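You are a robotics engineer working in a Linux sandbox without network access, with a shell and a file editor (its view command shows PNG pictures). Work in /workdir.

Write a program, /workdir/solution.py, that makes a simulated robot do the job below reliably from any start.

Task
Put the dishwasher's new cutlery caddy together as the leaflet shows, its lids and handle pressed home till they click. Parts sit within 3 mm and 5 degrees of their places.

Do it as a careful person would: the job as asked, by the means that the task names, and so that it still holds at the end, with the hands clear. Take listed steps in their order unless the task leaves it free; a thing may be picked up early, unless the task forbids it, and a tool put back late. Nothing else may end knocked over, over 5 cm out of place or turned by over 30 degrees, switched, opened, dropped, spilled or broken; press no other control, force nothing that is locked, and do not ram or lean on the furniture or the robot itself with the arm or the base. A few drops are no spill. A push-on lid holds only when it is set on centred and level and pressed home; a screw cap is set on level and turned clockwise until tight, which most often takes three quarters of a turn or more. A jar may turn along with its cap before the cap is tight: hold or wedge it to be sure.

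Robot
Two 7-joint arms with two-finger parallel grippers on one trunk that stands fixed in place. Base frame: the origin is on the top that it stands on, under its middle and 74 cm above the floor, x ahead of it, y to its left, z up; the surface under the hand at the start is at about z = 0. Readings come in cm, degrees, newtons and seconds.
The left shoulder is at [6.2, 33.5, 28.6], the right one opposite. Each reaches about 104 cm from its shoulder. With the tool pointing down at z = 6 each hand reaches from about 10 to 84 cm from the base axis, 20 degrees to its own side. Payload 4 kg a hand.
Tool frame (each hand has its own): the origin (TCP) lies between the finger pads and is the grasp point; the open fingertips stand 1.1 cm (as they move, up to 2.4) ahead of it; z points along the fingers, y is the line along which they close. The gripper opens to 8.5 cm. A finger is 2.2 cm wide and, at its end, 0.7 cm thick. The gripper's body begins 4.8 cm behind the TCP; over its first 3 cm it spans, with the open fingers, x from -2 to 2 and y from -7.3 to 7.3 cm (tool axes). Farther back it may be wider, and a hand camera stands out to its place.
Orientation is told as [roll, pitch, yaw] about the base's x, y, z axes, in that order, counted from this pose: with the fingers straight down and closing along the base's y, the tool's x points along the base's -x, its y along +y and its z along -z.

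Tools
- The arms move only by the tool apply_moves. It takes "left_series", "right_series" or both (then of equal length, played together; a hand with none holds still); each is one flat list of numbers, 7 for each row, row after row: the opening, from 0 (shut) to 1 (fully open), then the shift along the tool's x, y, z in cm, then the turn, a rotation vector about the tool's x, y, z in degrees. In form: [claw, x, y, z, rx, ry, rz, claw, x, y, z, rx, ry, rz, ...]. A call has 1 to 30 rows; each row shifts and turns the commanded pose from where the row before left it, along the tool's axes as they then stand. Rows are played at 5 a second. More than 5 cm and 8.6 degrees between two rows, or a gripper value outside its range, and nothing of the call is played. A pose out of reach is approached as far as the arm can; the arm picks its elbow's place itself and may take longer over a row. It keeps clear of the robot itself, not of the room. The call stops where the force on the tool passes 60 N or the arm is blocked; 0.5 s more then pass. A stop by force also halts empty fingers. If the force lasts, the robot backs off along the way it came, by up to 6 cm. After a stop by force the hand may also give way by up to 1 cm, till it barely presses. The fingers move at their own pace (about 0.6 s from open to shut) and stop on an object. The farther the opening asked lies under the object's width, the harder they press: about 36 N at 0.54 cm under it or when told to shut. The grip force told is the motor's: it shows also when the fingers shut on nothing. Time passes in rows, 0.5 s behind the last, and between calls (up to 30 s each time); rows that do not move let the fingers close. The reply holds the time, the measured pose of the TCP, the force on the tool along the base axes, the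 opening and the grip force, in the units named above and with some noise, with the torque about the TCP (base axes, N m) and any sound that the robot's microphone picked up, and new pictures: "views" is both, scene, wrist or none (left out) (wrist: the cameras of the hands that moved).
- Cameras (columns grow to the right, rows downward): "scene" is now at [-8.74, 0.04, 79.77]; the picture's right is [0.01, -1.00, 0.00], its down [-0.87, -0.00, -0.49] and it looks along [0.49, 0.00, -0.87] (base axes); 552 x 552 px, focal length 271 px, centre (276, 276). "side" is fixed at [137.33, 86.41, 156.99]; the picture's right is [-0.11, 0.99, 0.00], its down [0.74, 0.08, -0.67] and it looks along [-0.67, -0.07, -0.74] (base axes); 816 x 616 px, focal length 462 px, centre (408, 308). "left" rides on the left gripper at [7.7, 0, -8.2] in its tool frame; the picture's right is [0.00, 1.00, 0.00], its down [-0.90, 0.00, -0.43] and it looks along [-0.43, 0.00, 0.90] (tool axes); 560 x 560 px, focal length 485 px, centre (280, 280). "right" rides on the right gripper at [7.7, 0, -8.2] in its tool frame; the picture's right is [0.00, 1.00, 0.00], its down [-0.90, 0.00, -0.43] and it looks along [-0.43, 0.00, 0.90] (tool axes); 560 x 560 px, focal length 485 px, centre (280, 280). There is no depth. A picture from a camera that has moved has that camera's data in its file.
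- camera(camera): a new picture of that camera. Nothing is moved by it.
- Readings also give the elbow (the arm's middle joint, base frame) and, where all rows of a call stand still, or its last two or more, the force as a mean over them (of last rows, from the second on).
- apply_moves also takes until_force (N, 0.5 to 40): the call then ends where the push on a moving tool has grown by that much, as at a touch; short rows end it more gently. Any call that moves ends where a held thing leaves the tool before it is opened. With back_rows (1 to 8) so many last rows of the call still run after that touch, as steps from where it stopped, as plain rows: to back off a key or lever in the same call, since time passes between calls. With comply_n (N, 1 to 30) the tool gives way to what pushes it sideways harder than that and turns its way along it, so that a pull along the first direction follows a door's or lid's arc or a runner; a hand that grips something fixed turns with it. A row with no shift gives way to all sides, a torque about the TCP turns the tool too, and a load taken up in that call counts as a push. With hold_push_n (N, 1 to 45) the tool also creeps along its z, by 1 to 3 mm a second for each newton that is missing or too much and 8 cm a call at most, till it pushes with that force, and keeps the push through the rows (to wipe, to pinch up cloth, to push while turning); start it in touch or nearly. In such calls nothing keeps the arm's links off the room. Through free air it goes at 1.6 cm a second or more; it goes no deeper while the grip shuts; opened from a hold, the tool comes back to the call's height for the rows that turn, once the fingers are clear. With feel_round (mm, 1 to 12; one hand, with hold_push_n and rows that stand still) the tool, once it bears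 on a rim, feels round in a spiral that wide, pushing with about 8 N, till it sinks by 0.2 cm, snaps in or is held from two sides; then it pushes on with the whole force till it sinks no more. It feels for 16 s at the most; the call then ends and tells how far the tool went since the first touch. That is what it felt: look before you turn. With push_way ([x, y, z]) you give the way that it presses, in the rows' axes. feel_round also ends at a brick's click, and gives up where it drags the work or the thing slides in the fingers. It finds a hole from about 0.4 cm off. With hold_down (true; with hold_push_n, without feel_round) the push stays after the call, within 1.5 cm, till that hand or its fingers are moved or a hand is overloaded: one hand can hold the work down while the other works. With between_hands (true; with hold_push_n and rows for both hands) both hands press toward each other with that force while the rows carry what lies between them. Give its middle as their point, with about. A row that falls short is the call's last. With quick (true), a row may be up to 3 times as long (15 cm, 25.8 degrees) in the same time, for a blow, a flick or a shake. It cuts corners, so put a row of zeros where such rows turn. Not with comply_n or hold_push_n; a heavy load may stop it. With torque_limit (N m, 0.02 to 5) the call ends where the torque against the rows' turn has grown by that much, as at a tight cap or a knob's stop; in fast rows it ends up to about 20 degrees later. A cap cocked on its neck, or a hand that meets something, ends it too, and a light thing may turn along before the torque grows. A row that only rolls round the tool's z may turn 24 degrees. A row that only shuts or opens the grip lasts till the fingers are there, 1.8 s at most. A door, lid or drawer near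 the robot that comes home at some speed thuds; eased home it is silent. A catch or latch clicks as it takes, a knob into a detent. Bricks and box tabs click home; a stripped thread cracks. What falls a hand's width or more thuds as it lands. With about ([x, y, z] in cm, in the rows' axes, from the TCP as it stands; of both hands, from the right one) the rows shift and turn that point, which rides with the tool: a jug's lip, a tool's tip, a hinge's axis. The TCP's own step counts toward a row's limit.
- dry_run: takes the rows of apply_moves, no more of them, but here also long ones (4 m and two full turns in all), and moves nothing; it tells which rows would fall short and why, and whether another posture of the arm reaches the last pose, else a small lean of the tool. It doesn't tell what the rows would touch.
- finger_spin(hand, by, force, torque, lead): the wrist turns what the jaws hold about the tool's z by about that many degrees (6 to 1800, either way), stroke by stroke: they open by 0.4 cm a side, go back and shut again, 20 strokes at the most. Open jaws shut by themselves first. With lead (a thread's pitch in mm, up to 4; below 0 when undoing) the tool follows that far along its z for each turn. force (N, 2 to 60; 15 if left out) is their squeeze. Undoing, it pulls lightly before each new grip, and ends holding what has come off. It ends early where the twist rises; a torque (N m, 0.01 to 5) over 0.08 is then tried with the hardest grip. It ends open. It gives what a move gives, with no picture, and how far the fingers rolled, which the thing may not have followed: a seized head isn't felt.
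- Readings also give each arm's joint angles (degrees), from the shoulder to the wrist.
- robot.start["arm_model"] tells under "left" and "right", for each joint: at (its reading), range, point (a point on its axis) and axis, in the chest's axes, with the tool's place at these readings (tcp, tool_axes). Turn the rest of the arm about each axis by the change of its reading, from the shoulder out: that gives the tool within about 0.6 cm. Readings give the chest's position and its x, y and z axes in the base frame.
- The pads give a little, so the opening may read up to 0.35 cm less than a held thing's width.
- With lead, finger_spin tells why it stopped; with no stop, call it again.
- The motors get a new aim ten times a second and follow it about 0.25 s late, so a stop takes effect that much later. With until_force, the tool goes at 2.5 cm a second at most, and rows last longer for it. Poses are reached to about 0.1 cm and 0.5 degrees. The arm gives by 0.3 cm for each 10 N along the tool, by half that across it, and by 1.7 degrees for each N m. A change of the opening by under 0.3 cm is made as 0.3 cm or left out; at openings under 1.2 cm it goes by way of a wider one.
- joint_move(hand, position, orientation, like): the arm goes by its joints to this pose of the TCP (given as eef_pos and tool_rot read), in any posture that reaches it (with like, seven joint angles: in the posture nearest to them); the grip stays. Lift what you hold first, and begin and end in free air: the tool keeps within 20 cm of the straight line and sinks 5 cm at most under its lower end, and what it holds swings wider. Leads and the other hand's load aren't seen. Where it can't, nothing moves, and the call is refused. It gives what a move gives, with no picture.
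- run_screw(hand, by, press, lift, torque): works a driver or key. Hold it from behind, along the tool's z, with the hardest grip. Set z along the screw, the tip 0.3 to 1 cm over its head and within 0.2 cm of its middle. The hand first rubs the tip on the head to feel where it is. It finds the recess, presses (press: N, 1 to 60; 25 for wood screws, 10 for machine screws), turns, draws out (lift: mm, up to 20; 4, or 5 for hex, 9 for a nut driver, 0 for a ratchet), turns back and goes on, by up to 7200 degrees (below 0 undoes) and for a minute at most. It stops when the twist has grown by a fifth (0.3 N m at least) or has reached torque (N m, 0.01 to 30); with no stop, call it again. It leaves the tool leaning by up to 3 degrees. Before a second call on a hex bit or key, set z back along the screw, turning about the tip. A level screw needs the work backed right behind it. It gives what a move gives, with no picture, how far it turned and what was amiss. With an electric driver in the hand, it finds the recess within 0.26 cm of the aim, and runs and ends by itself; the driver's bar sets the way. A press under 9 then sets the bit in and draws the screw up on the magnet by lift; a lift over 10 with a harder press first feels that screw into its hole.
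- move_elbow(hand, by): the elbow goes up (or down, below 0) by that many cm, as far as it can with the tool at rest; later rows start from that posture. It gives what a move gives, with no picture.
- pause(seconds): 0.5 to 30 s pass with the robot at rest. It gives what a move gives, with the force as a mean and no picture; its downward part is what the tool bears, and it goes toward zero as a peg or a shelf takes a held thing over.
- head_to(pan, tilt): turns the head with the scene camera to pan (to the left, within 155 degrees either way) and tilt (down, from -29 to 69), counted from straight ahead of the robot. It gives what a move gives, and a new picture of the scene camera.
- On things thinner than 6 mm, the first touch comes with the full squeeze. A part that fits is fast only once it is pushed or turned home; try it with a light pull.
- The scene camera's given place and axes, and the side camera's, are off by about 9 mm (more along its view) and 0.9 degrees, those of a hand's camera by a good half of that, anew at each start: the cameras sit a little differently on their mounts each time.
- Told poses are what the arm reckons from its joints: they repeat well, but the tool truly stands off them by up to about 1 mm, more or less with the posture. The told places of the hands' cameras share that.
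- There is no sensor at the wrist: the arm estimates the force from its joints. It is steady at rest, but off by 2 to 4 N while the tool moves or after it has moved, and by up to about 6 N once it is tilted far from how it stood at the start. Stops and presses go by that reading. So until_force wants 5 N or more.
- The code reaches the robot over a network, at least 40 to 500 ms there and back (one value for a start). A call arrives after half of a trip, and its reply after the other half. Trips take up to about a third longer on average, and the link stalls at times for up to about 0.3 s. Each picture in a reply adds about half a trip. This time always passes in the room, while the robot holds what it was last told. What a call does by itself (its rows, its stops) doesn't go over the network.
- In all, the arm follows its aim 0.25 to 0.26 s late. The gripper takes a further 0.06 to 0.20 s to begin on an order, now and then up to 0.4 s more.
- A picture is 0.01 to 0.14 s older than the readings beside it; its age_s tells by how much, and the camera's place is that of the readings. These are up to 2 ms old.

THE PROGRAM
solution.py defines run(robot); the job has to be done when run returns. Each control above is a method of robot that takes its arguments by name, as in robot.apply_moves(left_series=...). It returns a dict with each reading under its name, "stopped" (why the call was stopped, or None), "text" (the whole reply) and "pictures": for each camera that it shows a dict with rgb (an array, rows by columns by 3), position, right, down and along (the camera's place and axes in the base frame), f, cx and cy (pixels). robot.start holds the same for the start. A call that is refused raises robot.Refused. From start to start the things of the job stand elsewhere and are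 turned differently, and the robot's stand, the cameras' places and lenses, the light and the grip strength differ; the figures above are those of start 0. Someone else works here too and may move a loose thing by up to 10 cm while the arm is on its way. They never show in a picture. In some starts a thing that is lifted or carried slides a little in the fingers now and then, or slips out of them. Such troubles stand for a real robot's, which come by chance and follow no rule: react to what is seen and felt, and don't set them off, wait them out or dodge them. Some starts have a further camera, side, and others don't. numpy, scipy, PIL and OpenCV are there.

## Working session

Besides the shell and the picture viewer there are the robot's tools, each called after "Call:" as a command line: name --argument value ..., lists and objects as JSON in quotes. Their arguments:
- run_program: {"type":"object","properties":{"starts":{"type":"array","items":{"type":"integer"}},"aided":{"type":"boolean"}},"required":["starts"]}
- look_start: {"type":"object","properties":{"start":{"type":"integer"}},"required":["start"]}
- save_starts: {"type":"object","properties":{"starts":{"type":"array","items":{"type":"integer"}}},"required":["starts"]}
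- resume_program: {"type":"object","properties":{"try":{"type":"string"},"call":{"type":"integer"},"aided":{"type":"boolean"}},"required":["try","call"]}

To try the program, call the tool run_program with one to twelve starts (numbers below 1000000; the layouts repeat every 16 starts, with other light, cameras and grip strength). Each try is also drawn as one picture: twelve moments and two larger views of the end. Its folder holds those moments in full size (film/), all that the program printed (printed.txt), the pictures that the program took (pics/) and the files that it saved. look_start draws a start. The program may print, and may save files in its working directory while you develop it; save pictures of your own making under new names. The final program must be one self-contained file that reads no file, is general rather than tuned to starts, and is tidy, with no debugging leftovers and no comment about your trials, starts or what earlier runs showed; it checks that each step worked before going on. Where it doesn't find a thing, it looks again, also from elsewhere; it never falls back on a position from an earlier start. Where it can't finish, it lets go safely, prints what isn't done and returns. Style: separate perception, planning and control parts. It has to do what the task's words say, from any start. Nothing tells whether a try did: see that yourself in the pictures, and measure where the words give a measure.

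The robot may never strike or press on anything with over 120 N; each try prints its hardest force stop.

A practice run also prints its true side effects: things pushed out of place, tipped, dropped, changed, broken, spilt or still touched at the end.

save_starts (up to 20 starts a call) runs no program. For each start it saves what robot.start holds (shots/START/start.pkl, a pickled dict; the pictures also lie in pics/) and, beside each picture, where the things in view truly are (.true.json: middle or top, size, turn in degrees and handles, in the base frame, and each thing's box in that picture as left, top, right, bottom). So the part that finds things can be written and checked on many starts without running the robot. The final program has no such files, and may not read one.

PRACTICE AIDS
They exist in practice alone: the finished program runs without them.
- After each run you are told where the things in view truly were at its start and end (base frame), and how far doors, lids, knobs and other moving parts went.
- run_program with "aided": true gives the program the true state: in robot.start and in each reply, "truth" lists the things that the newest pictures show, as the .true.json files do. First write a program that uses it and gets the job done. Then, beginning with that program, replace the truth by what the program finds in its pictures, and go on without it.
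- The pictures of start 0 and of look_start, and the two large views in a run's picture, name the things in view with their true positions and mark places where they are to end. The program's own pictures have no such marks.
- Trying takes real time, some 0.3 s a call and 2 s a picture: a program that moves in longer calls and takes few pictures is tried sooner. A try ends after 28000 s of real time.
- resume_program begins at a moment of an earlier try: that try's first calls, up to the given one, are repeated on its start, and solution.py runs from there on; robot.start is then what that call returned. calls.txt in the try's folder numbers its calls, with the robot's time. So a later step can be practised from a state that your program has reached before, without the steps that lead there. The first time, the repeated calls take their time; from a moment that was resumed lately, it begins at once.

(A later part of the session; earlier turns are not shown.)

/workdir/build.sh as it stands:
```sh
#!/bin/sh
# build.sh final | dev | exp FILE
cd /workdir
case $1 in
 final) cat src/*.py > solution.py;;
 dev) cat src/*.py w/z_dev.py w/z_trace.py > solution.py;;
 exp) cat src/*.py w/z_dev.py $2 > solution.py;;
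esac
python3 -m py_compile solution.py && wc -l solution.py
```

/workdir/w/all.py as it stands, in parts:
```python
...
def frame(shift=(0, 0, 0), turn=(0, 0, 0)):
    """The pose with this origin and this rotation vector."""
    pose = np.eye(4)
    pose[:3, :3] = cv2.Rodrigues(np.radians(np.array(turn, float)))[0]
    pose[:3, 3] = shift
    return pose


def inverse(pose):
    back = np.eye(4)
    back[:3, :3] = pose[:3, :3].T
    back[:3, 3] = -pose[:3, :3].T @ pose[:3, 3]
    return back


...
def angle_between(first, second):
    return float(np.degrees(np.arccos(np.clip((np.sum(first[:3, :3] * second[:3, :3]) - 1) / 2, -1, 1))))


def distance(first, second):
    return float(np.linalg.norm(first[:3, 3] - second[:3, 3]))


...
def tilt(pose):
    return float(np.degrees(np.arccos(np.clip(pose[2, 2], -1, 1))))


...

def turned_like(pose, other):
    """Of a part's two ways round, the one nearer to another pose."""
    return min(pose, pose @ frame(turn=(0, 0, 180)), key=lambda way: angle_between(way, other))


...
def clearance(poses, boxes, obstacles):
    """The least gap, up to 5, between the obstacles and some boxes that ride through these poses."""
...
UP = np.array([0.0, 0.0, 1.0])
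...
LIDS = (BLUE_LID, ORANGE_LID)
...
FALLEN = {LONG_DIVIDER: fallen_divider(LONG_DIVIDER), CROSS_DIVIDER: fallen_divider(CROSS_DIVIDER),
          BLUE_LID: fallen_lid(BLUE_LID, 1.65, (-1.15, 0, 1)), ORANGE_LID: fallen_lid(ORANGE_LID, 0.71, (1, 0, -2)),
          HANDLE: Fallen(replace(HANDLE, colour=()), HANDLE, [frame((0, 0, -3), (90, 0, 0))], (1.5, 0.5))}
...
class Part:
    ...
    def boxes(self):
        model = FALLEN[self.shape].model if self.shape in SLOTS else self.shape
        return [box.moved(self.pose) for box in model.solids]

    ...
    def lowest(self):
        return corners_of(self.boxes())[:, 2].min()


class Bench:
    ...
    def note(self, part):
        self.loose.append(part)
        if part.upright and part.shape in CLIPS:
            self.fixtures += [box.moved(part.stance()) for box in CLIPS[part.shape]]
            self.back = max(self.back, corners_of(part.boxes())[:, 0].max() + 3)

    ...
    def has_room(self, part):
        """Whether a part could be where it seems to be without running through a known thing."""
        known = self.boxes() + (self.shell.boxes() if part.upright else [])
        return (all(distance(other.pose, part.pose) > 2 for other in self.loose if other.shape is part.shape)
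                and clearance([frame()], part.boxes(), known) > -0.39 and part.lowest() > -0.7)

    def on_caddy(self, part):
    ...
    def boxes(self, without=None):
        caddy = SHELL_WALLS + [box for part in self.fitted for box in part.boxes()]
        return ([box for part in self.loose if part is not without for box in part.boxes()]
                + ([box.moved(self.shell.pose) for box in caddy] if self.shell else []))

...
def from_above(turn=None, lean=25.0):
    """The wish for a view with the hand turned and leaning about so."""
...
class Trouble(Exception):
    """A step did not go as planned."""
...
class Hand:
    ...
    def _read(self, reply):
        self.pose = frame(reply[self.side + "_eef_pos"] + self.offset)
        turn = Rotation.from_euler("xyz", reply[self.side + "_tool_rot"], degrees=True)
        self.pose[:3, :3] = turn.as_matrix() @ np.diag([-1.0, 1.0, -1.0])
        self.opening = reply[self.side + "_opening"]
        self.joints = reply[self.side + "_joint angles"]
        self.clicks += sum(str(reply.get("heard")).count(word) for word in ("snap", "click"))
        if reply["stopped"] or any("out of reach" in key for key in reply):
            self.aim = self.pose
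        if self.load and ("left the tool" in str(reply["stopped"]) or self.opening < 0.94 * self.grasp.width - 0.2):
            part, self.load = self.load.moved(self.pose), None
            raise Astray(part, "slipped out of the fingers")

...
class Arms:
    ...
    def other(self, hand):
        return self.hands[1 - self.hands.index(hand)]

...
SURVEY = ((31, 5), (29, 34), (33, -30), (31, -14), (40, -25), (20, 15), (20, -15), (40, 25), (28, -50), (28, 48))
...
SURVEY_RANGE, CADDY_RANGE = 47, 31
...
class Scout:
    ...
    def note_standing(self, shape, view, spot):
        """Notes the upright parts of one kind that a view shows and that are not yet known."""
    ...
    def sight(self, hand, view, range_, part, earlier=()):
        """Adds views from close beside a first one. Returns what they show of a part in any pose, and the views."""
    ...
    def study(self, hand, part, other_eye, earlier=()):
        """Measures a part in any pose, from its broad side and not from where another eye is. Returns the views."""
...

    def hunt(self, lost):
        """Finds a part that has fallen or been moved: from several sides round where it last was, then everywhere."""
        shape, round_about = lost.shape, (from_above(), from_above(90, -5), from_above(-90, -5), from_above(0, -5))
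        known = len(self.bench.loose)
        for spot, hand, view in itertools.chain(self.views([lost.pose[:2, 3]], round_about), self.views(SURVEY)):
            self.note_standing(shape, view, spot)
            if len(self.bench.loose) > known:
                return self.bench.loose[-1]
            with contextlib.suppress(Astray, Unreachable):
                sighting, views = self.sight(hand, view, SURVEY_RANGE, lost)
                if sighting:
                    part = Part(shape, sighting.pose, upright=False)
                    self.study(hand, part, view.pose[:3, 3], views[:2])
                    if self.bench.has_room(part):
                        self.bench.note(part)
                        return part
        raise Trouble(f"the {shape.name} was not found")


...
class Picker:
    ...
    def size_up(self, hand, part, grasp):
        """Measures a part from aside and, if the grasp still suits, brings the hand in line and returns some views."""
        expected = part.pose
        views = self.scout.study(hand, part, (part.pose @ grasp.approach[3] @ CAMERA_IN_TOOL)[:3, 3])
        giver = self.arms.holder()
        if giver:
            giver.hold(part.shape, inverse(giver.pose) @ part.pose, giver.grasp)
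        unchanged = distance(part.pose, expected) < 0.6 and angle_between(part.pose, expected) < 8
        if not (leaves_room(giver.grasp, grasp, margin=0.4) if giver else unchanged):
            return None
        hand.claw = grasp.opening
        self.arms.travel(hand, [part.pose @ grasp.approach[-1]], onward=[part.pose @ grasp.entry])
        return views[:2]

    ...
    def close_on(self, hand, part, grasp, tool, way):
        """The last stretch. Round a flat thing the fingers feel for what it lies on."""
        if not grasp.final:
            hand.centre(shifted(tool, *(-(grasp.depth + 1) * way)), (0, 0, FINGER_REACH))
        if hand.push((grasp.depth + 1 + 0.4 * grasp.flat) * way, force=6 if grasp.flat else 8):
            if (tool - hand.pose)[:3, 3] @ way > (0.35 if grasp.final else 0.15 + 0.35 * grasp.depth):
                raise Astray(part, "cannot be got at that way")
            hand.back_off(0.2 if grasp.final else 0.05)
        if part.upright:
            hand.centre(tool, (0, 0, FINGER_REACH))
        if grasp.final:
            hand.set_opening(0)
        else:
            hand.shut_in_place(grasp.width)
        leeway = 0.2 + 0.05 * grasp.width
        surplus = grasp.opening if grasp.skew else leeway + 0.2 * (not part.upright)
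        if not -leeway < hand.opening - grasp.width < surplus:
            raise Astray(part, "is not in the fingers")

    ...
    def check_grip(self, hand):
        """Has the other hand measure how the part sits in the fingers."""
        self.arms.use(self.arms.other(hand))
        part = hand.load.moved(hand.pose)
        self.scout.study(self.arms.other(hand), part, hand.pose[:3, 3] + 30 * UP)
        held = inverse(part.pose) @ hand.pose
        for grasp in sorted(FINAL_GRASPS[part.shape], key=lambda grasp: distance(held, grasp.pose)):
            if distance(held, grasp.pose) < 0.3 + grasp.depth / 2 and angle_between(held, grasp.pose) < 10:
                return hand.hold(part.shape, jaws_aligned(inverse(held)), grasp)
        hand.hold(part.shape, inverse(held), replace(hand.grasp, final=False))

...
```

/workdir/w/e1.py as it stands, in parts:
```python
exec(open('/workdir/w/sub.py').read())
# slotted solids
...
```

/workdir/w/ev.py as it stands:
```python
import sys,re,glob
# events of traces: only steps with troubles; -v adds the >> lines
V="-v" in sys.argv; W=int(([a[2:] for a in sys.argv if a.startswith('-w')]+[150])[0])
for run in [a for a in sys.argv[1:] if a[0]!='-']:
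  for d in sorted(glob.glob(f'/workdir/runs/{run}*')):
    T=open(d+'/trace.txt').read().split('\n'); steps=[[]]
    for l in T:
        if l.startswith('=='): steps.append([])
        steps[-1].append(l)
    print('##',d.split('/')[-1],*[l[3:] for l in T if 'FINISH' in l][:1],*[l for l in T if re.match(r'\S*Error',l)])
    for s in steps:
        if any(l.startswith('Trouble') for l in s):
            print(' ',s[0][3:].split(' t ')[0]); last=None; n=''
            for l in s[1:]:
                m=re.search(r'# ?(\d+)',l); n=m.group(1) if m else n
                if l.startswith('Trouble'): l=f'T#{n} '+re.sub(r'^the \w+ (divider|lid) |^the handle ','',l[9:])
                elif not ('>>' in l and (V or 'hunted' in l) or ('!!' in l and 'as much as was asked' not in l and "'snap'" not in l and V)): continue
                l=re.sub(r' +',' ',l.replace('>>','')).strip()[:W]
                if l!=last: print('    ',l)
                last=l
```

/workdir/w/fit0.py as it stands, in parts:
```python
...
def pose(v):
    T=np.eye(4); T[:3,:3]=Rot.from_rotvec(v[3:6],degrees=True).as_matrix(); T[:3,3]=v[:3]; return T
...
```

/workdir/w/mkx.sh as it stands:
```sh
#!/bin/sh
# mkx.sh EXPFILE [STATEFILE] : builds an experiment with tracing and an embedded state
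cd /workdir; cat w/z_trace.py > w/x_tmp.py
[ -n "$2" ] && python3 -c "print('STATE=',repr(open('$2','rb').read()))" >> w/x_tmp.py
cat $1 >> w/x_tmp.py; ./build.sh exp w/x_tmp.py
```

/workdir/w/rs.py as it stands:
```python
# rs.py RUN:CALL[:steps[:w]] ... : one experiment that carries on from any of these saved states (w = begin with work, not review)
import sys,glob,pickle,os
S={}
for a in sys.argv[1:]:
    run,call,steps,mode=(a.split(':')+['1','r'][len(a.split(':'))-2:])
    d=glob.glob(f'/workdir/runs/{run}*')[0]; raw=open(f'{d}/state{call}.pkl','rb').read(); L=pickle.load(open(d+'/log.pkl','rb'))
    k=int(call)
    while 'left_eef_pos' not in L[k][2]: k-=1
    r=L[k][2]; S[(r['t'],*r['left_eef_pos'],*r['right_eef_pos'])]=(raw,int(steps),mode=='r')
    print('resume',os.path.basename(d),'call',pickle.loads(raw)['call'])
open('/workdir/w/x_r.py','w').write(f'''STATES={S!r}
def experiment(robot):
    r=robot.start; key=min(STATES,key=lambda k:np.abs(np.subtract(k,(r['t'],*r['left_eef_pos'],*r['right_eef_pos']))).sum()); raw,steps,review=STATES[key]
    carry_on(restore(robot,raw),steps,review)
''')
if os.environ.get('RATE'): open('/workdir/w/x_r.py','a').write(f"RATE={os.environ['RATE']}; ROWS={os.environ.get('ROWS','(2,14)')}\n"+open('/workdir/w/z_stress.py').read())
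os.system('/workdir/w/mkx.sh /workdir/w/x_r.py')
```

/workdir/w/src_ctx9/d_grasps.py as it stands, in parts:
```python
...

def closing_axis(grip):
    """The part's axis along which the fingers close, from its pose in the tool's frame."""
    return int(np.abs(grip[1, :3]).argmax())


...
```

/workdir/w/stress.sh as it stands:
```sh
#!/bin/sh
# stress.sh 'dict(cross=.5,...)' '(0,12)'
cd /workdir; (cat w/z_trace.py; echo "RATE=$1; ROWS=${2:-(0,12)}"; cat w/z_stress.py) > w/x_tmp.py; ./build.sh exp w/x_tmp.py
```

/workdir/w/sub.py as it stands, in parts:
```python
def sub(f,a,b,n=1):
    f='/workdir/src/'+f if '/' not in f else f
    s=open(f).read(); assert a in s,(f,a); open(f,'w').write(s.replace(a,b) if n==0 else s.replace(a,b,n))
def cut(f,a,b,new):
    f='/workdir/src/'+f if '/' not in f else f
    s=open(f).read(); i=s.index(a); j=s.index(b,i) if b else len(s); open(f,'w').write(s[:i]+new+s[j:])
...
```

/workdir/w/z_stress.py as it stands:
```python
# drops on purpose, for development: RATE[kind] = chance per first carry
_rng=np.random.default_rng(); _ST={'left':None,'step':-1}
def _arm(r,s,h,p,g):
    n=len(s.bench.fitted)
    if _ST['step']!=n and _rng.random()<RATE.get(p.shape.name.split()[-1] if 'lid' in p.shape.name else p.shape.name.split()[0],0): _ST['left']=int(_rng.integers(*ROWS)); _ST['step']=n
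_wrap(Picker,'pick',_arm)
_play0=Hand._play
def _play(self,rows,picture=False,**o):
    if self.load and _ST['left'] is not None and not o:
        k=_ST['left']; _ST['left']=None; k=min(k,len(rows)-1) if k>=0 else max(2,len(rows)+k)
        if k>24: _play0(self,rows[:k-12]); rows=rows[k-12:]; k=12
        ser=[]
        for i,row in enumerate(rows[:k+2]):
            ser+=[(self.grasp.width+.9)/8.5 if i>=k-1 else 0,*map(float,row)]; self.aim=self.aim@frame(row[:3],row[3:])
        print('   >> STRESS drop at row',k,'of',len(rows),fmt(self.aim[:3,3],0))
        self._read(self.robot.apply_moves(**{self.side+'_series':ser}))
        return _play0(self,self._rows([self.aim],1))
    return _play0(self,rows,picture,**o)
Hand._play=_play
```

```bash
cd /workdir; export OMP_NUM_THREADS=1; cat > /tmp/e.py <<'EOF'
exec(open('/workdir/w/sub.py').read())
sub(A,'''def turned_like(pose, other):
    """Of a part's two ways round, the one nearer to another pose."""
    return min(pose, pose @ frame(turn=(0, 0, 180)), key=lambda way: angle_between(way, other))''',
'''def turned_like(pose, other, step=180):
    """Of a part's ways round, the one nearest to another pose."""
    ways = [pose @ frame(turn=(0, 0, turn)) for turn in range(0, 360, step)]
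    return min(ways, key=lambda way: angle_between(way, other))''')
sub(P,'''        known = self.boxes() + (self.shell.boxes() if part.upright else [])
        return (all(distance(other.pose, part.pose) > 2 for other in self.loose if other.shape is part.shape)
                and clearance([frame()], part.boxes(), known) > -0.39 and part.lowest() > -0.7)''',
'''        known = self.boxes() + (self.shell.boxes() if part.upright else [])
        solids = (part.shape if part.upright else FALLEN[part.shape].model).solids
        return (all(distance(other.pose, part.pose) > 2 for other in self.loose if other.shape is part.shape)
                and clearance([part.pose], solids, known) > -0.39 and part.lowest() > -0.7)''')
sub(K,'self.opening < 0.94 * self.grasp.width - 0.2','self.opening < least_opening(self.grasp.width)')
sub('d_grasps.py','''def closing_axis(grip):''','''def least_opening(width):
    """To what the fingers may squeeze a part of this width."""
    return 0.88 * width - 0.17


def closing_axis(grip):''')
sub(J,'''        leeway = 0.2 + 0.05 * grasp.width
        surplus = grasp.opening if grasp.skew else leeway + 0.2 * (not part.upright)
        if not -leeway < hand.opening - grasp.width < surplus:
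''','''        surplus = grasp.opening if grasp.skew else 0.05 * grasp.width + (0.2 if part.upright else 0.4)
        if not least_opening(grasp.width) < hand.opening < grasp.width + surplus:
''')
sub(J,'''        self.scout.study(self.arms.other(hand), part, hand.pose[:3, 3] + 30 * UP)
        held = inverse(part.pose) @ hand.pose
''','''        expected = part.pose
        self.scout.study(self.arms.other(hand), part, hand.pose[:3, 3] + 30 * UP)
        held = inverse(turned_like(part.pose, expected, 90 if part.shape in LIDS else 180)) @ hand.pose
''')
cut(S,'    def hunt(self, lost):',None,'''    def standing(self, hand, view, spot, lost):
        """A lost part, if a view shows it upright."""
        known = len(self.bench.loose)
        self.note_standing(lost.shape, view, spot)
        return self.bench.loose[-1] if len(self.bench.loose) > known else None

    def tumbled(self, hand, view, spot, lost):
        """A lost part, if a view and some further ones show it in any pose."""
        with contextlib.suppress(Astray, Unreachable):
            sighting, views = self.sight(hand, view, SURVEY_RANGE, lost)
            if sighting:
                part = Part(lost.shape, sighting.pose, upright=False)
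                self.study(hand, part, view.pose[:3, 3], views[:2])
                if self.bench.has_room(part):
                    self.bench.note(part)
                    return part
        return None

    def hunt(self, lost):
        """Finds a part that has fallen or been moved: from several sides round where it last was, then everywhere."""
        round_about = from_above(), from_above(90, -5), from_above(-90, -5), from_above(0, -5)
        finders = (self.standing, self.tumbled) if tilt(lost.pose) < 90 else (self.tumbled, self.standing)
        for spot, hand, view in itertools.chain(self.views([lost.pose[:2, 3]], round_about), self.views(SURVEY)):
            for finder in finders:
                part = finder(hand, view, spot, lost)
                if part:
                    return part
        raise Trouble(f"the {lost.shape.name} was not found")
''')
EOF
python3 /tmp/e.py; ./build.sh dev; ls runs/041_start5/*.pkl runs/041_start10/*.pkl runs/041_start9/*.pkl | tr '\n' ' '
```

```text
2317 solution.py
runs/041_start10/log.pkl runs/041_start10/state115.pkl runs/041_start10/state138.pkl runs/041_start10/state161.pkl runs/041_start10/state171.pkl runs/041_start10/state198.pkl runs/041_start10/state221.pkl runs/041_start10/state234.pkl runs/041_start10/state261.pkl runs/041_start10/state291.pkl runs/041_start10/state302.pkl runs/041_start10/state305.pkl runs/041_start10/state329.pkl runs/041_start10/state334.pkl runs/041_start10/state339.pkl runs/041_start10/state350.pkl runs/041_start10/state360.pkl runs/041_start10/state51.pkl runs/041_start10/state520.pkl runs/041_start10/state72.pkl runs/041_start10/state94.pkl runs/041_start5/log.pkl runs/041_start5/state100.pkl runs/041_start5/state110.pkl runs/041_start5/state138.pkl runs/041_start5/state175.pkl runs/041_start5/state212.pkl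 runs/041_start5/state236.pkl runs/041_start5/state254.pkl runs/041_start5/state275.pkl runs/041_start5/state286.pkl runs/041_start5/state524.pkl runs/041_start5/state54.pkl runs/041_start5/state78.pkl runs/041_start9/log.pkl runs/041_start9/state103.pkl runs/041_start9/state125.pkl runs/041_start9/state145.pkl runs/041_start9/state167.pkl runs/041_start9/state177.pkl runs/041_start9/state200.pkl runs/041_start9/state230.pkl runs/041_start9/state264.pkl runs/041_start9/state269.pkl runs/041_start9/state288.pkl runs/041_start9/state309.pkl runs/041_start9/state330.pkl runs/041_start9/state349.pkl runs/041_start9/state372.pkl runs/041_start9/state387.pkl runs/041_start9/state390.pkl runs/041_start9/state454.pkl runs/041_start9/state470.pkl runs/041_start9/state485.pkl runs/041_start9/state496.pkl runs/041_start9/state525.pkl runs/041_start9/state61.pkl runs/041_start9/state81.pkl 
```

```bash
cd /workdir; export OMP_NUM_THREADS=1; python3 w/rs.py 041_start4:377 041_start5:286 041_start10:305:1:w 041_start9:454
```

```text
2321 solution.py
resume 041_start4 call 377
resume 041_start5 call 286
resume 041_start10 call 305
resume 041_start9 call 454
```

Call:
resume_program --try "041_start4" --call 377 --aided true

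```text
start 4: the program ran to its end; ended at 830 s after 62 calls; force stops 0; side effects: none; picture: runs/042_start4/film.png
truly, at the start (base frame, cm): long divider middle [32.8, -28.0, 5.3], turned -90.0 degrees; cross divider middle [21.5, -28.8, 5.3], turned -90.0 degrees; cross divider middle [21.5, -19.3, 5.3], turned -90.0 degrees; cross divider middle [21.5, -37.8, 5.3], turned -90.0 degrees; blue grid lid middle [27.7, 40.5, 2.0], turned -156.0 degrees; blue grid lid middle [15.8, 41.8, 1.7], turned -148.0 degrees; blue grid lid middle [35.4, 31.9, 2.0], turned 7.0 degrees; blue grid lid middle [36.0, 24.0, 2.0], turned -90.0 degrees; orange grid lid middle [17.4, 5.4, 2.0], turned -88.0 degrees; orange grid lid middle [8.1, -17.0, 1.2], turned 14.0 degrees; caddy handle middle [40.0, -26.0, 5.9], turned -90.0 degrees; caddy leaflet middle [54.5, 0.0, 13.3], turned -90.0 degrees; cutlery caddy shell middle [31.0, 0.0, 5.6], turned -90.0 degrees; brown parts board middle [28.5, 0.0, 1.5], turned -90.0 degrees
truly, at the end (base frame, cm): long divider middle [31.2, 0.0, 5.7], turned -90.0 degrees; cross divider middle [31.1, 5.9, 5.7], turned -90.0 degrees; cross divider middle [31.2, 0.0, 5.7], turned -90.0 degrees; cross divider middle [31.1, -6.0, 5.7], turned -90.0 degrees; blue grid lid middle [34.1, 2.9, 10.9], turned -90.0 degrees; blue grid lid middle [28.3, -3.0, 10.9], turned 90.0 degrees; blue grid lid middle [34.1, -3.0, 10.9], turned 90.0 degrees; blue grid lid middle [28.3, 2.9, 10.9], turned -90.0 degrees; orange grid lid middle [34.1, -8.9, 10.9], turned -90.0 degrees; orange grid lid middle [8.1, -17.0, 1.2], turned 14.0 degrees; caddy handle middle [40.0, -26.0, 5.9], turned -90.0 degrees; teal t-shirt middle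 [26.1, -56.7, 3.2], its own corners (two of the hem, then the upper outer ends) [[26.5, -64.6, 0.1], [25.7, -57.4, 0.1], [35.9, -51.8, 0.1], [18.4, -62.2, 0.1]], the middle of its top edge [28.3, -48.3, 0.5], 21% lying open
calls 62 real 186 cpu 36
```

Call:
resume_program --try "041_start5" --call 286 --aided true

```text
start 5: the program ran to its end; ended at 698 s after 55 calls; force stops 0; side effects: none; picture: runs/043_start5/film.png
truly, at the start (base frame, cm): long divider middle [37.8, -23.0, 5.3], turned -90.0 degrees; cross divider middle [26.5, -23.8, 5.3], turned -90.0 degrees; cross divider middle [26.5, -14.3, 5.3], turned -90.0 degrees; cross divider middle [26.5, -32.8, 5.3], turned -90.0 degrees; blue grid lid middle [38.6, 47.2, 1.7], turned 93.0 degrees; blue grid lid middle [26.1, 46.4, 1.9], turned 22.0 degrees; blue grid lid middle [41.0, 39.5, 2.0], turned -90.0 degrees; blue grid lid middle [41.0, 29.0, 2.0], turned -90.0 degrees; orange grid lid middle [22.1, 10.4, 2.0], turned -18.0 degrees; orange grid lid middle [13.1, -11.2, 1.2], turned 111.0 degrees; caddy handle middle [45.0, -21.0, 5.9], turned -90.0 degrees; caddy leaflet middle [59.5, 5.0, 13.3], turned -90.0 degrees; cutlery caddy shell middle [36.0, 5.0, 5.6], turned -90.0 degrees; brown parts board middle [33.5, 5.0, 1.5], turned -90.0 degrees
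truly, at the end (base frame, cm): long divider middle [36.0, 5.0, 5.7], turned -90.0 degrees; cross divider middle [36.0, 10.9, 5.7], turned -90.0 degrees; cross divider middle [36.0, 5.0, 5.7], turned -91.0 degrees; cross divider middle [35.9, -0.9, 5.7], turned -90.0 degrees; blue grid lid middle [33.1, 8.0, 10.9], turned 90.0 degrees; blue grid lid middle [33.1, 2.1, 10.9], turned -90.0 degrees; blue grid lid middle [38.9, 8.0, 10.9], turned -90.0 degrees; blue grid lid middle [38.9, 2.1, 10.9], turned -90.0 degrees; orange grid lid middle [22.1, 10.4, 2.0], turned -18.0 degrees; orange grid lid middle [13.1, -11.2, 1.2], turned 111.0 degrees; caddy handle middle [45.0, -21.0, 5.9], turned -90.0 degrees; teal t-shirt middle [31.1, -51.7, 3.2], its own corners (two of the hem, then the upper outer ends) [[31.5, -59.6, 0.1], [30.7, -52.4, 0.1], [40.9, -46.8, 0.1], [23.4, -57.2, 0.1]], the middle of its top edge [33.3, -43.3, 0.5], 21% lying open
calls 55 real 155 cpu 36
```

Call:
resume_program --try "041_start10" --call 305 --aided true

```text
start 10: the program ran to its end; ended at 818 s after 65 calls; force stops 0; side effects: none; picture: runs/044_start10/film.png
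truly, at the start (base frame, cm): long divider middle [37.8, -38.0, 5.3], turned -90.0 degrees; cross divider middle [26.5, -38.8, 5.3], turned -90.0 degrees; cross divider middle [26.5, -29.3, 5.3], turned -90.0 degrees; cross divider middle [26.5, -47.8, 5.3], turned -90.0 degrees; blue grid lid middle [32.2, 30.4, 2.0], turned 160.0 degrees; blue grid lid middle [23.1, 31.8, 1.8], turned -69.0 degrees; blue grid lid middle [41.0, 24.5, 2.0], turned -90.0 degrees; blue grid lid middle [36.2, 14.8, 2.0], turned 8.0 degrees; orange grid lid middle [24.6, -3.9, 2.0], turned 115.0 degrees; orange grid lid middle [16.4, -14.9, 1.6], turned -177.0 degrees; caddy handle middle [45.0, -36.0, 5.9], turned -90.0 degrees; caddy leaflet middle [60.3, -9.7, 13.3], turned -90.0 degrees; cutlery caddy shell middle [36.0, -10.0, 5.6], turned -90.0 degrees; brown parts board middle [33.5, -10.0, 1.5], turned -90.0 degrees
truly, at the end (base frame, cm): long divider middle [35.9, -10.0, 5.7], turned 90.0 degrees; cross divider middle [36.0, -4.1, 5.7], turned -90.0 degrees; cross divider middle [35.9, -15.9, 5.7], turned -90.0 degrees; blue grid lid middle [38.9, -7.1, 10.9], turned 90.0 degrees; blue grid lid middle [33.1, -13.0, 10.9], turned -90.0 degrees; blue grid lid middle [33.1, -7.1, 10.9], turned 90.0 degrees; blue grid lid middle [38.9, -13.0, 10.9], turned 90.0 degrees; orange grid lid middle [24.6, -3.9, 2.0], turned 115.0 degrees; orange grid lid middle [16.3, -14.9, 1.6], turned -177.0 degrees; caddy handle middle [45.0, -36.0, 5.9], turned -90.0 degrees; teal t-shirt middle [31.1, -66.7, 3.2], its own corners (two of the hem, then the upper outer ends) [[31.5, -74.6, 0.1], [30.7, -67.4, 0.1], [40.9, -61.8, 0.1], [23.4, -72.2, 0.1]], the middle of its top edge [33.3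, -58.3, 0.5], 21% lying open
calls 65 real 240 cpu 25
```

Call:
resume_program --try "041_start9" --call 454 --aided true

```text
start 9: the program ran to its end; ended at 1193 s after 37 calls; force stops 0; side effects: none; picture: runs/045_start9/film.png
truly, at the start (base frame, cm): long divider middle [37.8, -28.0, 5.3], turned -90.0 degrees; cross divider middle [26.5, -28.8, 5.3], turned -90.0 degrees; cross divider middle [26.5, -19.3, 5.3], turned -90.0 degrees; cross divider middle [26.5, -37.8, 5.3], turned -90.0 degrees; blue grid lid middle [32.0, 34.5, 2.0], turned -90.0 degrees; blue grid lid middle [18.6, 38.0, 1.9], turned 82.0 degrees; blue grid lid middle [40.5, 41.5, 1.9], turned 166.0 degrees; blue grid lid middle [40.8, 28.5, 2.0], turned -113.0 degrees; orange grid lid middle [24.5, 10.2, 2.0], turned 134.0 degrees; orange grid lid middle [13.5, -12.2, 1.2], turned 13.0 degrees; caddy handle middle [45.0, -26.0, 5.9], turned -90.0 degrees; cutlery caddy shell middle [36.0, 0.0, 5.6], turned -90.0 degrees; caddy leaflet middle [60.0, -1.3, 13.3], turned -89.0 degrees; brown parts board middle [33.5, 0.0, 1.5], turned -90.0 degrees
truly, at the end (base frame, cm): long divider middle [35.5, -0.1, 5.7], turned -89.0 degrees; cross divider middle [35.4, 5.8, 5.7], turned -89.0 degrees; cross divider middle [35.5, -0.1, 5.7], turned -89.0 degrees; cross divider middle [35.6, -6.0, 5.7], turned -89.0 degrees; blue grid lid middle [38.4, 2.9, 10.9], turned 91.0 degrees; blue grid lid middle [32.7, -3.1, 10.9], turned -88.0 degrees; blue grid lid middle [32.6, 2.8, 10.9], turned 91.0 degrees; blue grid lid middle [38.5, -3.0, 10.9], turned -89.0 degrees; orange grid lid middle [38.6, -8.9, 10.9], turned -89.0 degrees; orange grid lid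 middle [32.4, 8.7, 10.9], turned -89.0 degrees; caddy handle middle [45.0, -26.0, 5.9], turned -90.0 degrees; teal t-shirt middle [31.1, -56.7, 3.2], its own corners (two of the hem, then the upper outer ends) [[31.5, -64.6, 0.1], [30.7, -57.4, 0.1], [40.9, -51.8, 0.1], [23.4, -62.2, 0.1]], the middle of its top edge [33.3, -48.3, 0.5], 21% lying open
calls 37 real 169 cpu 13
```

```bash
cd /workdir; export OMP_NUM_THREADS=1; diff -rq src w/src_ctx9; python3 w/ev.py 042 043 044 045; w/stress.sh 'dict(cross=.3,long=0,lid=.45,handle=.6)' '(-7,-2)'
```

```text
Files src/a_geometry.py and w/src_ctx9/a_geometry.py differ
Files src/d_grasps.py and w/src_ctx9/d_grasps.py differ
Files src/e_planning.py and w/src_ctx9/e_planning.py differ
Files src/f_control.py and w/src_ctx9/f_control.py differ
Files src/g_scout.py and w/src_ctx9/g_scout.py differ
Files src/h_job.py and w/src_ctx9/h_job.py differ
## 042_start4 FINISH 9 of 11
## 043_start5 FINISH 8 of 11
## 044_start10 FINISH 8 of 11
## 045_start9 FINISH 10 of 11
2337 solution.py
```

Call:
run_program --starts '[3,8,11,12,13,14,15,0]' --aided true

```text
start 3: the program ran to its end; ended at 1705 s after 799 calls; force stops 0; side effects: none; picture: runs/046_start3/film.png
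truly, at the start (base frame, cm): long divider middle [37.8, -38.0, 5.3], turned -90.0 degrees; cross divider middle [26.5, -38.8, 5.3], turned -90.0 degrees; cross divider middle [26.5, -29.3, 5.3], turned -90.0 degrees; cross divider middle [26.5, -47.8, 5.3], turned -90.0 degrees; blue grid lid middle [32.7, 27.1, 2.0], turned -17.0 degrees; blue grid lid middle [17.1, 30.7, 1.6], turned -5.0 degrees; blue grid lid middle [42.3, 28.8, 2.0], turned 29.0 degrees; blue grid lid middle [35.4, 15.2, 2.0], turned -175.0 degrees; orange grid lid middle [20.7, -4.8, 2.0], turned 143.0 degrees; orange grid lid middle [17.6, -22.4, 1.7], turned 116.0 degrees; caddy handle middle [45.0, -36.0, 5.9], turned -90.0 degrees; caddy leaflet middle [59.5, -10.0, 13.3], turned -90.0 degrees; cutlery caddy shell middle [36.0, -10.0, 5.6], turned -90.0 degrees; brown parts board middle [33.5, -10.0, 1.5], turned -90.0 degrees
truly, at the end (base frame, cm): long divider middle [35.9, -10.0, 5.7], turned 90.0 degrees; cross divider middle [35.9, -4.0, 5.7], turned -90.0 degrees; cross divider middle [35.9, -9.9, 5.7], turned -91.0 degrees; cross divider middle [35.9, -15.8, 5.7], turned -90.0 degrees; blue grid lid middle [38.9, -7.0, 10.9], turned -91.0 degrees; blue grid lid middle [33.1, -7.0, 10.9], turned 89.0 degrees; blue grid lid middle [33.0, -12.9, 10.9], turned 90.0 degrees; blue grid lid middle [38.8, -12.9, 10.9], turned -90.0 degrees; orange grid lid middle [33.1, -1.1, 10.9], turned 90.0 degrees; orange grid lid middle [38.8, -18.8, 10.9], turned 89.0 degrees; caddy handle middle [35.9, -9.9, 12.9], turned 90.0 degrees; teal t-shirt middle [31.1, -66.7, 3.2], its own corners (two of the hem, then the upper outer ends) [[31.5, -74.6, 0.1], [30.7, -67.4, 0.1], [40.9, -61.8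, 0.1], [23.4, -72.2, 0.1]], the middle of its top edge [33.3, -58.3, 0.5], 21% lying open
calls 799 real 3190 cpu 367

start 8: the program ran to its end; ended at 1621 s after 744 calls; force stops 0; side effects: none; picture: runs/046_start8/film.png
truly, at the start (base frame, cm): long divider middle [37.8, -28.0, 5.3], turned -90.0 degrees; cross divider middle [26.5, -28.8, 5.3], turned -90.0 degrees; cross divider middle [26.5, -19.3, 5.3], turned -90.0 degrees; cross divider middle [26.5, -37.8, 5.3], turned -90.0 degrees; blue grid lid middle [31.8, 38.6, 2.0], turned -78.0 degrees; blue grid lid middle [20.1, 36.4, 2.0], turned 6.0 degrees; blue grid lid middle [40.2, 37.6, 2.0], turned -170.0 degrees; blue grid lid middle [35.0, 20.9, 2.0], turned -117.0 degrees; orange grid lid middle [22.7, 2.5, 2.0], turned -90.0 degrees; orange grid lid middle [25.4, -11.8, 2.0], turned 81.0 degrees; caddy handle middle [45.0, -26.0, 5.9], turned -90.0 degrees; caddy leaflet middle [60.1, 8.1, 13.3], turned -90.0 degrees; cutlery caddy shell middle [36.0, 0.0, 5.6], turned -90.0 degrees; brown parts board middle [33.5, 0.0, 1.5], turned -90.0 degrees
truly, at the end (base frame, cm): long divider middle [35.8, 0.2, 5.7], turned -90.0 degrees; cross divider middle [35.8, 6.1, 5.7], turned -90.0 degrees; cross divider middle [35.8, 0.2, 5.7], turned -90.0 degrees; cross divider middle [35.8, -5.8, 5.7], turned 90.0 degrees; blue grid lid middle [32.9, 3.1, 10.9], turned -90.0 degrees; blue grid lid middle [32.9, -2.8, 10.9], turned -90.0 degrees; blue grid lid middle [38.7, 3.1, 10.9], turned 90.0 degrees; blue grid lid middle [38.7, -2.8, 10.9], turned -90.0 degrees; orange grid lid middle [32.9, 9.0, 10.9], turned -90.0 degrees; orange grid lid middle [38.7, -8.7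, 10.9], turned 90.0 degrees; caddy handle middle [35.8, 0.2, 12.9], turned 90.0 degrees; teal t-shirt middle [31.0, -56.6, 3.1], its own corners (two of the hem, then the upper outer ends) [[31.5, -64.6, 0.1], [30.7, -57.4, 0.1], [40.9, -51.8, 0.1], [23.4, -62.2, 0.1]], the middle of its top edge [33.3, -48.1, 0.5], 20% lying open
calls 744 real 3109 cpu 404

start 11: the program ran to its end; ended at 1213 s after 636 calls; force stops 0; side effects: cb handle is still touched; picture: runs/046_start11/film.png
truly, at the start (base frame, cm): long divider middle [37.8, -38.0, 5.3], turned -90.0 degrees; cross divider middle [26.5, -38.8, 5.3], turned -90.0 degrees; cross divider middle [26.5, -29.3, 5.3], turned -90.0 degrees; cross divider middle [26.5, -47.8, 5.3], turned -90.0 degrees; blue grid lid middle [31.3, 28.2, 2.0], turned -16.0 degrees; blue grid lid middle [17.5, 30.4, 1.7], turned 17.0 degrees; blue grid lid middle [42.5, 29.9, 2.0], turned -157.0 degrees; blue grid lid middle [35.5, 9.6, 2.0], turned -117.0 degrees; orange grid lid middle [22.5, 0.8, 2.0], turned -122.0 degrees; orange grid lid middle [25.2, -22.5, 2.0], turned 70.0 degrees; caddy handle middle [45.0, -36.0, 5.9], turned -90.0 degrees; cutlery caddy shell middle [36.0, -10.0, 5.6], turned -90.0 degrees; caddy leaflet middle [59.5, -10.0, 13.3], turned -90.0 degrees; brown parts board middle [33.5, -10.0, 1.5], turned -90.0 degrees
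truly, at the end (base frame, cm): long divider middle [36.0, -9.4, 5.7], turned 90.0 degrees; cross divider middle [36.0, -3.4, 5.7], turned -90.0 degrees; cross divider middle [36.0, -9.3, 5.7], turned -90.0 degrees; cross divider middle [36.0, -15.3, 5.7], turned -90.0 degrees; blue grid lid middle [38.9, -6.4, 10.9], turned -90.0 degrees; blue grid lid middle [33.1, -6.4, 10.9], turned 90.0 degrees; blue grid lid middle [33.1, -12.3, 10.9], turned -90.0 degrees; blue grid lid middle [38.9, -12.3, 10.9], turned -90.0 degrees; orange grid lid middle [33.1, -0.5, 10.9], turned -90.0 degrees; orange grid lid middle [39.0, -18.2, 10.9], turned 90.0 degrees; caddy handle middle [44.6, 20.5, 29.3], turned 63.0 degrees; teal t-shirt middle [31.1, -66.7, 3.2], its own corners (two of the hem, then the upper outer ends) [[31.5, -74.6, 0.1], [30.7, -67.4, 0.1], [40.9, -61.8, 0.1], [23.4, -72.2, 0.1]], the middle of its top edge [33.3, -58.3, 0.5], 21% lying open; cutlery caddy shell middle [36.0, -9.3, 5.6], turned -90.0 degrees
EXC SystemExit('too long')
calls 637 real 2609 cpu 227

start 12: the program ran to its end; ended at 1342 s after 597 calls; force stops 0; side effects: none; picture: runs/046_start12/film.png
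truly, at the start (base frame, cm): long divider middle [37.8, -28.0, 5.3], turned -90.0 degrees; cross divider middle [26.5, -28.8, 5.3], turned -90.0 degrees; cross divider middle [26.5, -19.3, 5.3], turned -90.0 degrees; cross divider middle [26.5, -37.8, 5.3], turned -90.0 degrees; blue grid lid middle [38.2, 41.9, 1.8], turned -110.0 degrees; blue grid lid middle [19.1, 37.7, 2.0], turned -80.0 degrees; blue grid lid middle [40.7, 31.7, 2.0], turned -11.0 degrees; blue grid lid middle [34.1, 18.9, 2.0], turned -84.0 degrees; orange grid lid middle [20.8, 4.0, 2.0], turned 43.0 degrees; orange grid lid middle [14.5, -18.1, 1.2], turned 97.0 degrees; caddy handle middle [45.0, -26.0, 5.9], turned -90.0 degrees; cutlery caddy shell middle [36.0, 0.0, 5.6], turned -90.0 degrees; caddy leaflet middle [59.5, 0.0, 13.3], turned -90.0 degrees; brown parts board middle [33.5, 0.0, 1.5], turned -90.0 degrees
truly, at the end (base frame, cm): long divider middle [15.8, -9.4, 6.9], turned 168.0 degrees; cross divider middle [21.6, -10.6, 6.9], turned -12.0 degrees; cross divider middle [15.8, -9.4, 6.9], turned 168.0 degrees; cross divider middle [10.0, -8.2, 6.9], turned 168.0 degrees; blue grid lid middle [38.2, 42.0, 1.8], turned -109.0 degrees; blue grid lid middle [39.2, -7.9, 1.9], turned 73.0 degrees; blue grid lid middle [35.2, -29.2, 3.6], turned -16.0 degrees; blue grid lid middle [12.9, -27.7, 1.1], turned -73.0 degrees; orange grid lid middle [20.8, 4.0, 2.0], turned 43.0 degrees; orange grid lid middle [15.2, -11.6, 1.2], turned 70.0 degrees; caddy handle middle [45.0, -26.0, 5.9], turned -90.0 degrees; teal t-shirt middle [31.1, -56.7, 3.2], its own corners (two of the hem, then the upper outer ends) [[31.5, -64.6, 0.1], [30.7, -57.4, 0.1], [40.9, -51.8, 0.1],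 [23.4, -62.2, 0.1]], the middle of its top edge [33.3, -48.3, 0.5], 21% lying open; brown parts board middle [33.5, 0.0, 1.5], turned -90.0 degrees; caddy leaflet middle [59.5, 0.0, 13.3], turned -90.0 degrees; cutlery caddy shell middle [15.8, -9.5, 6.8], turned 168.0 degrees
EXC SystemExit('too long')
calls 598 real 2619 cpu 244

start 13: the program ran to its end; ended at 1873 s after 984 calls; force stops 0; side effects: none; picture: runs/046_start13/film.png
truly, at the start (base frame, cm): long divider middle [37.8, -38.0, 5.3], turned -90.0 degrees; cross divider middle [26.5, -38.8, 5.3], turned -90.0 degrees; cross divider middle [26.5, -29.3, 5.3], turned -90.0 degrees; cross divider middle [26.5, -47.8, 5.3], turned -90.0 degrees; blue grid lid middle [30.6, 31.5, 1.9], turned 167.0 degrees; blue grid lid middle [18.2, 30.0, 1.6], turned -107.0 degrees; blue grid lid middle [39.3, 26.4, 2.0], turned -166.0 degrees; blue grid lid middle [34.1, 14.3, 2.0], turned -106.0 degrees; orange grid lid middle [24.8, -6.1, 2.0], turned 87.0 degrees; orange grid lid middle [12.9, -22.0, 1.2], turned -22.0 degrees; caddy handle middle [45.0, -36.0, 5.9], turned -90.0 degrees; caddy leaflet middle [59.5, -10.0, 13.3], turned -90.0 degrees; cutlery caddy shell middle [36.0, -10.0, 5.6], turned -90.0 degrees; brown parts board middle [33.5, -10.0, 1.5], turned -90.0 degrees
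truly, at the end (base frame, cm): long divider middle [36.0, -8.9, 5.7], turned 88.0 degrees; cross divider middle [36.2, -3.0, 5.7], turned -92.0 degrees; cross divider middle [36.1, -8.9, 5.7], turned -92.0 degrees; cross divider middle [35.8, -14.8, 5.7], turned -92.0 degrees; blue grid lid middle [33.0, -11.7, 10.9], turned -92.0 degrees; blue grid lid middle [33.3, -5.8, 10.9], turned 89.0 degrees; blue grid lid middle [39.1, -6.0, 10.9], turned -92.0 degrees; blue grid lid middle [38.8, -11.9, 10.9], turned -92.0 degrees; orange grid lid middle [38.6, -17.8, 10.9], turned 88.0 degrees; orange grid lid middle [33.5, 0.1, 10.9], turned -92.0 degrees; caddy handle middle [36.0, -8.9, 12.9], turned -92.0 degrees; teal t-shirt middle [31.1, -66.7, 3.2], its own corners (two of the hem, then the upper outer ends) [[31.5, -74.6, 0.1], [30.7, -67.4, 0.1], [40.9, -61.8, 0.1], [23.4, -72.2, 0.1]], the middle of its top edge [33.3, -58.3, 0.5], 21% lying open
calls 984 real 3560 cpu 462

start 14: the program ran to its end; ended at 1325 s after 622 calls; force stops 0; side effects: none; picture: runs/046_start14/film.png
truly, at the start (base frame, cm): long divider middle [37.8, -23.0, 5.3], turned -90.0 degrees; cross divider middle [26.5, -23.8, 5.3], turned -90.0 degrees; cross divider middle [26.5, -14.3, 5.3], turned -90.0 degrees; cross divider middle [26.5, -32.8, 5.3], turned -90.0 degrees; blue grid lid middle [32.0, 36.5, 2.0], turned 130.0 degrees; blue grid lid middle [20.5, 44.0, 2.0], turned 41.0 degrees; blue grid lid middle [41.0, 39.5, 2.0], turned -90.0 degrees; blue grid lid middle [34.9, 25.3, 2.0], turned -117.0 degrees; orange grid lid middle [23.2, 10.5, 2.0], turned 149.0 degrees; orange grid lid middle [22.5, -7.8, 2.0], turned -20.0 degrees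; caddy handle middle [45.0, -21.0, 5.9], turned -90.0 degrees; cutlery caddy shell middle [36.0, 5.0, 5.6], turned -90.0 degrees; caddy leaflet middle [60.5, -0.9, 13.3], turned -90.0 degrees; brown parts board middle [33.5, 5.0, 1.5], turned -90.0 degrees
truly, at the end (base frame, cm): long divider middle [35.9, 5.0, 5.7], turned -90.0 degrees; cross divider middle [35.9, 10.9, 5.7], turned -90.0 degrees; cross divider middle [35.9, 5.0, 5.7], turned -90.0 degrees; cross divider middle [35.9, -0.9, 5.7], turned -90.0 degrees; blue grid lid middle [38.8, 8.0, 10.9], turned 90.0 degrees; blue grid lid middle [33.0, 7.9, 10.9], turned -90.0 degrees; blue grid lid middle [33.1, 2.0, 10.9], turned -90.0 degrees; blue grid lid middle [38.9, 2.1, 10.9], turned -90.0 degrees; orange grid lid middle [33.0, 13.8, 10.9], turned -90.0 degrees; orange grid lid middle [38.9, -3.8, 10.9], turned -90.0 degrees; caddy handle middle [35.9, 5.0, 12.9], turned -90.0 degrees; teal t-shirt middle [31.1, -51.7, 3.2], its own corners (two of the hem, then the upper outer ends) [[31.5, -59.6, 0.1], [30.7, -52.4, 0.1], [40.9, -46.8, 0.1], [23.4, -57.2, 0.1]], the middle of its top edge [33.3, -43.3, 0.5], 21% lying open
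calls 622 real 2422 cpu 320

start 15: the program ran to its end; ended at 998 s after 490 calls; force stops 0; side effects: none; picture: runs/046_start15/film.png
truly, at the start (base frame, cm): long divider middle [37.8, -28.0, 5.3], turned -90.0 degrees; cross divider middle [26.5, -28.8, 5.3], turned -90.0 degrees; cross divider middle [26.5, -19.3, 5.3], turned -90.0 degrees; cross divider middle [26.5, -37.8, 5.3], turned -90.0 degrees; blue grid lid middle [29.8, 36.7, 2.0], turned -81.0 degrees; blue grid lid middle [16.8, 41.8, 1.6], turned 121.0 degrees; blue grid lid middle [40.5, 35.6, 2.0], turned -135.0 degrees; blue grid lid middle [35.6, 22.9, 2.0], turned 39.0 degrees; orange grid lid middle [24.2, 4.4, 2.0], turned 2.0 degrees; orange grid lid middle [14.1, -14.2, 1.2], turned -72.0 degrees; caddy handle middle [45.0, -26.0, 5.9], turned -90.0 degrees; caddy leaflet middle [59.9, -1.3, 13.3], turned -91.0 degrees; cutlery caddy shell middle [36.0, 0.0, 5.6], turned -90.0 degrees; brown parts board middle [33.5, 0.0, 1.5], turned -90.0 degrees
truly, at the end (base frame, cm): long divider middle [35.9, 0.0, 5.7], turned -91.0 degrees; cross divider middle [35.9, 5.9, 5.7], turned -90.0 degrees; cross divider middle [35.9, -0.1, 5.7], turned -91.0 degrees; cross divider middle [35.9, -6.0, 5.7], turned -90.0 degrees; blue grid lid middle [33.0, -3.0, 10.9], turned -90.0 degrees; blue grid lid middle [33.1, 2.9, 10.9], turned 89.0 degrees; blue grid lid middle [38.9, 2.9, 10.9], turned -91.0 degrees; blue grid lid middle [38.8, -3.0, 10.9], turned 89.0 degrees; orange grid lid middle [38.8, -8.9, 10.9], turned 89.0 degrees; orange grid lid middle [33.1, 8.8, 10.9], turned -91.0 degrees; caddy handle middle [36.0, 0.0, 12.9], turned -91.0 degrees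; teal t-shirt middle [31.1, -56.7, 3.2], its own corners (two of the hem, then the upper outer ends) [[31.5, -64.6, 0.1], [30.7, -57.4, 0.1], [40.9, -51.8, 0.1], [23.4, -62.2, 0.1]], the middle of its top edge [33.3, -48.3, 0.5], 21% lying open
calls 490 real 1949 cpu 188

start 0: the program ran to its end; ended at 2013 s after 998 calls; force stops 0; side effects: none; picture: runs/046_start0/film.png
truly, at the start (base frame, cm): long divider middle [37.8, -28.0, 5.3], turned -90.0 degrees; cross divider middle [26.5, -28.8, 5.3], turned -90.0 degrees; cross divider middle [26.5, -19.3, 5.3], turned -90.0 degrees; cross divider middle [26.5, -37.8, 5.3], turned -90.0 degrees; blue grid lid middle [31.2, 39.0, 2.0], turned -116.0 degrees; blue grid lid middle [22.2, 38.3, 2.0], turned 87.0 degrees; blue grid lid middle [41.0, 34.5, 2.0], turned -90.0 degrees; blue grid lid middle [35.3, 25.0, 2.0], turned 65.0 degrees; orange grid lid middle [20.4, 9.7, 2.0], turned -73.0 degrees; orange grid lid middle [22.3, -10.5, 2.0], turned 41.0 degrees; caddy handle middle [45.0, -26.0, 5.9], turned -90.0 degrees; caddy leaflet middle [59.5, 0.0, 13.3], turned -90.0 degrees; cutlery caddy shell middle [36.0, 0.0, 5.6], turned -90.0 degrees; brown parts board middle [33.5, 0.0, 1.5], turned -90.0 degrees
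truly, at the end (base frame, cm): long divider middle [34.9, 0.4, 5.7], turned -87.0 degrees; cross divider middle [34.5, 6.2, 5.7], turned -86.0 degrees; cross divider middle [34.9, 0.3, 5.7], turned -86.0 degrees; cross divider middle [35.3, -5.5, 5.7], turned -86.0 degrees; blue grid lid middle [37.6, 3.5, 10.9], turned -86.0 degrees; blue grid lid middle [32.2, -2.8, 10.9], turned -87.0 degrees; blue grid lid middle [31.8, 3.1, 10.9], turned 94.0 degrees; blue grid lid middle [37.9, -2.4, 10.9], turned 94.0 degrees; orange grid lid middle [31.4, 9.0, 10.9], turned -86.0 degrees; orange grid lid middle [38.3, -8.3, 10.9], turned -86.0 degrees; caddy handle middle [34.9, 0.4, 12.9], turned -86.0 degrees; teal t-shirt middle [31.1, -56.7, 3.2], its own corners (two of the hem, then the upper outer ends) [[31.5, -64.6, 0.1], [30.7, -57.4, 0.1], [40.9, -51.8, 0.1], [23.4, -62.2, 0.1]], the middle of its top edge [33.3, -48.3, 0.5], 21% lying open
calls 998 real 3469 cpu 475
```

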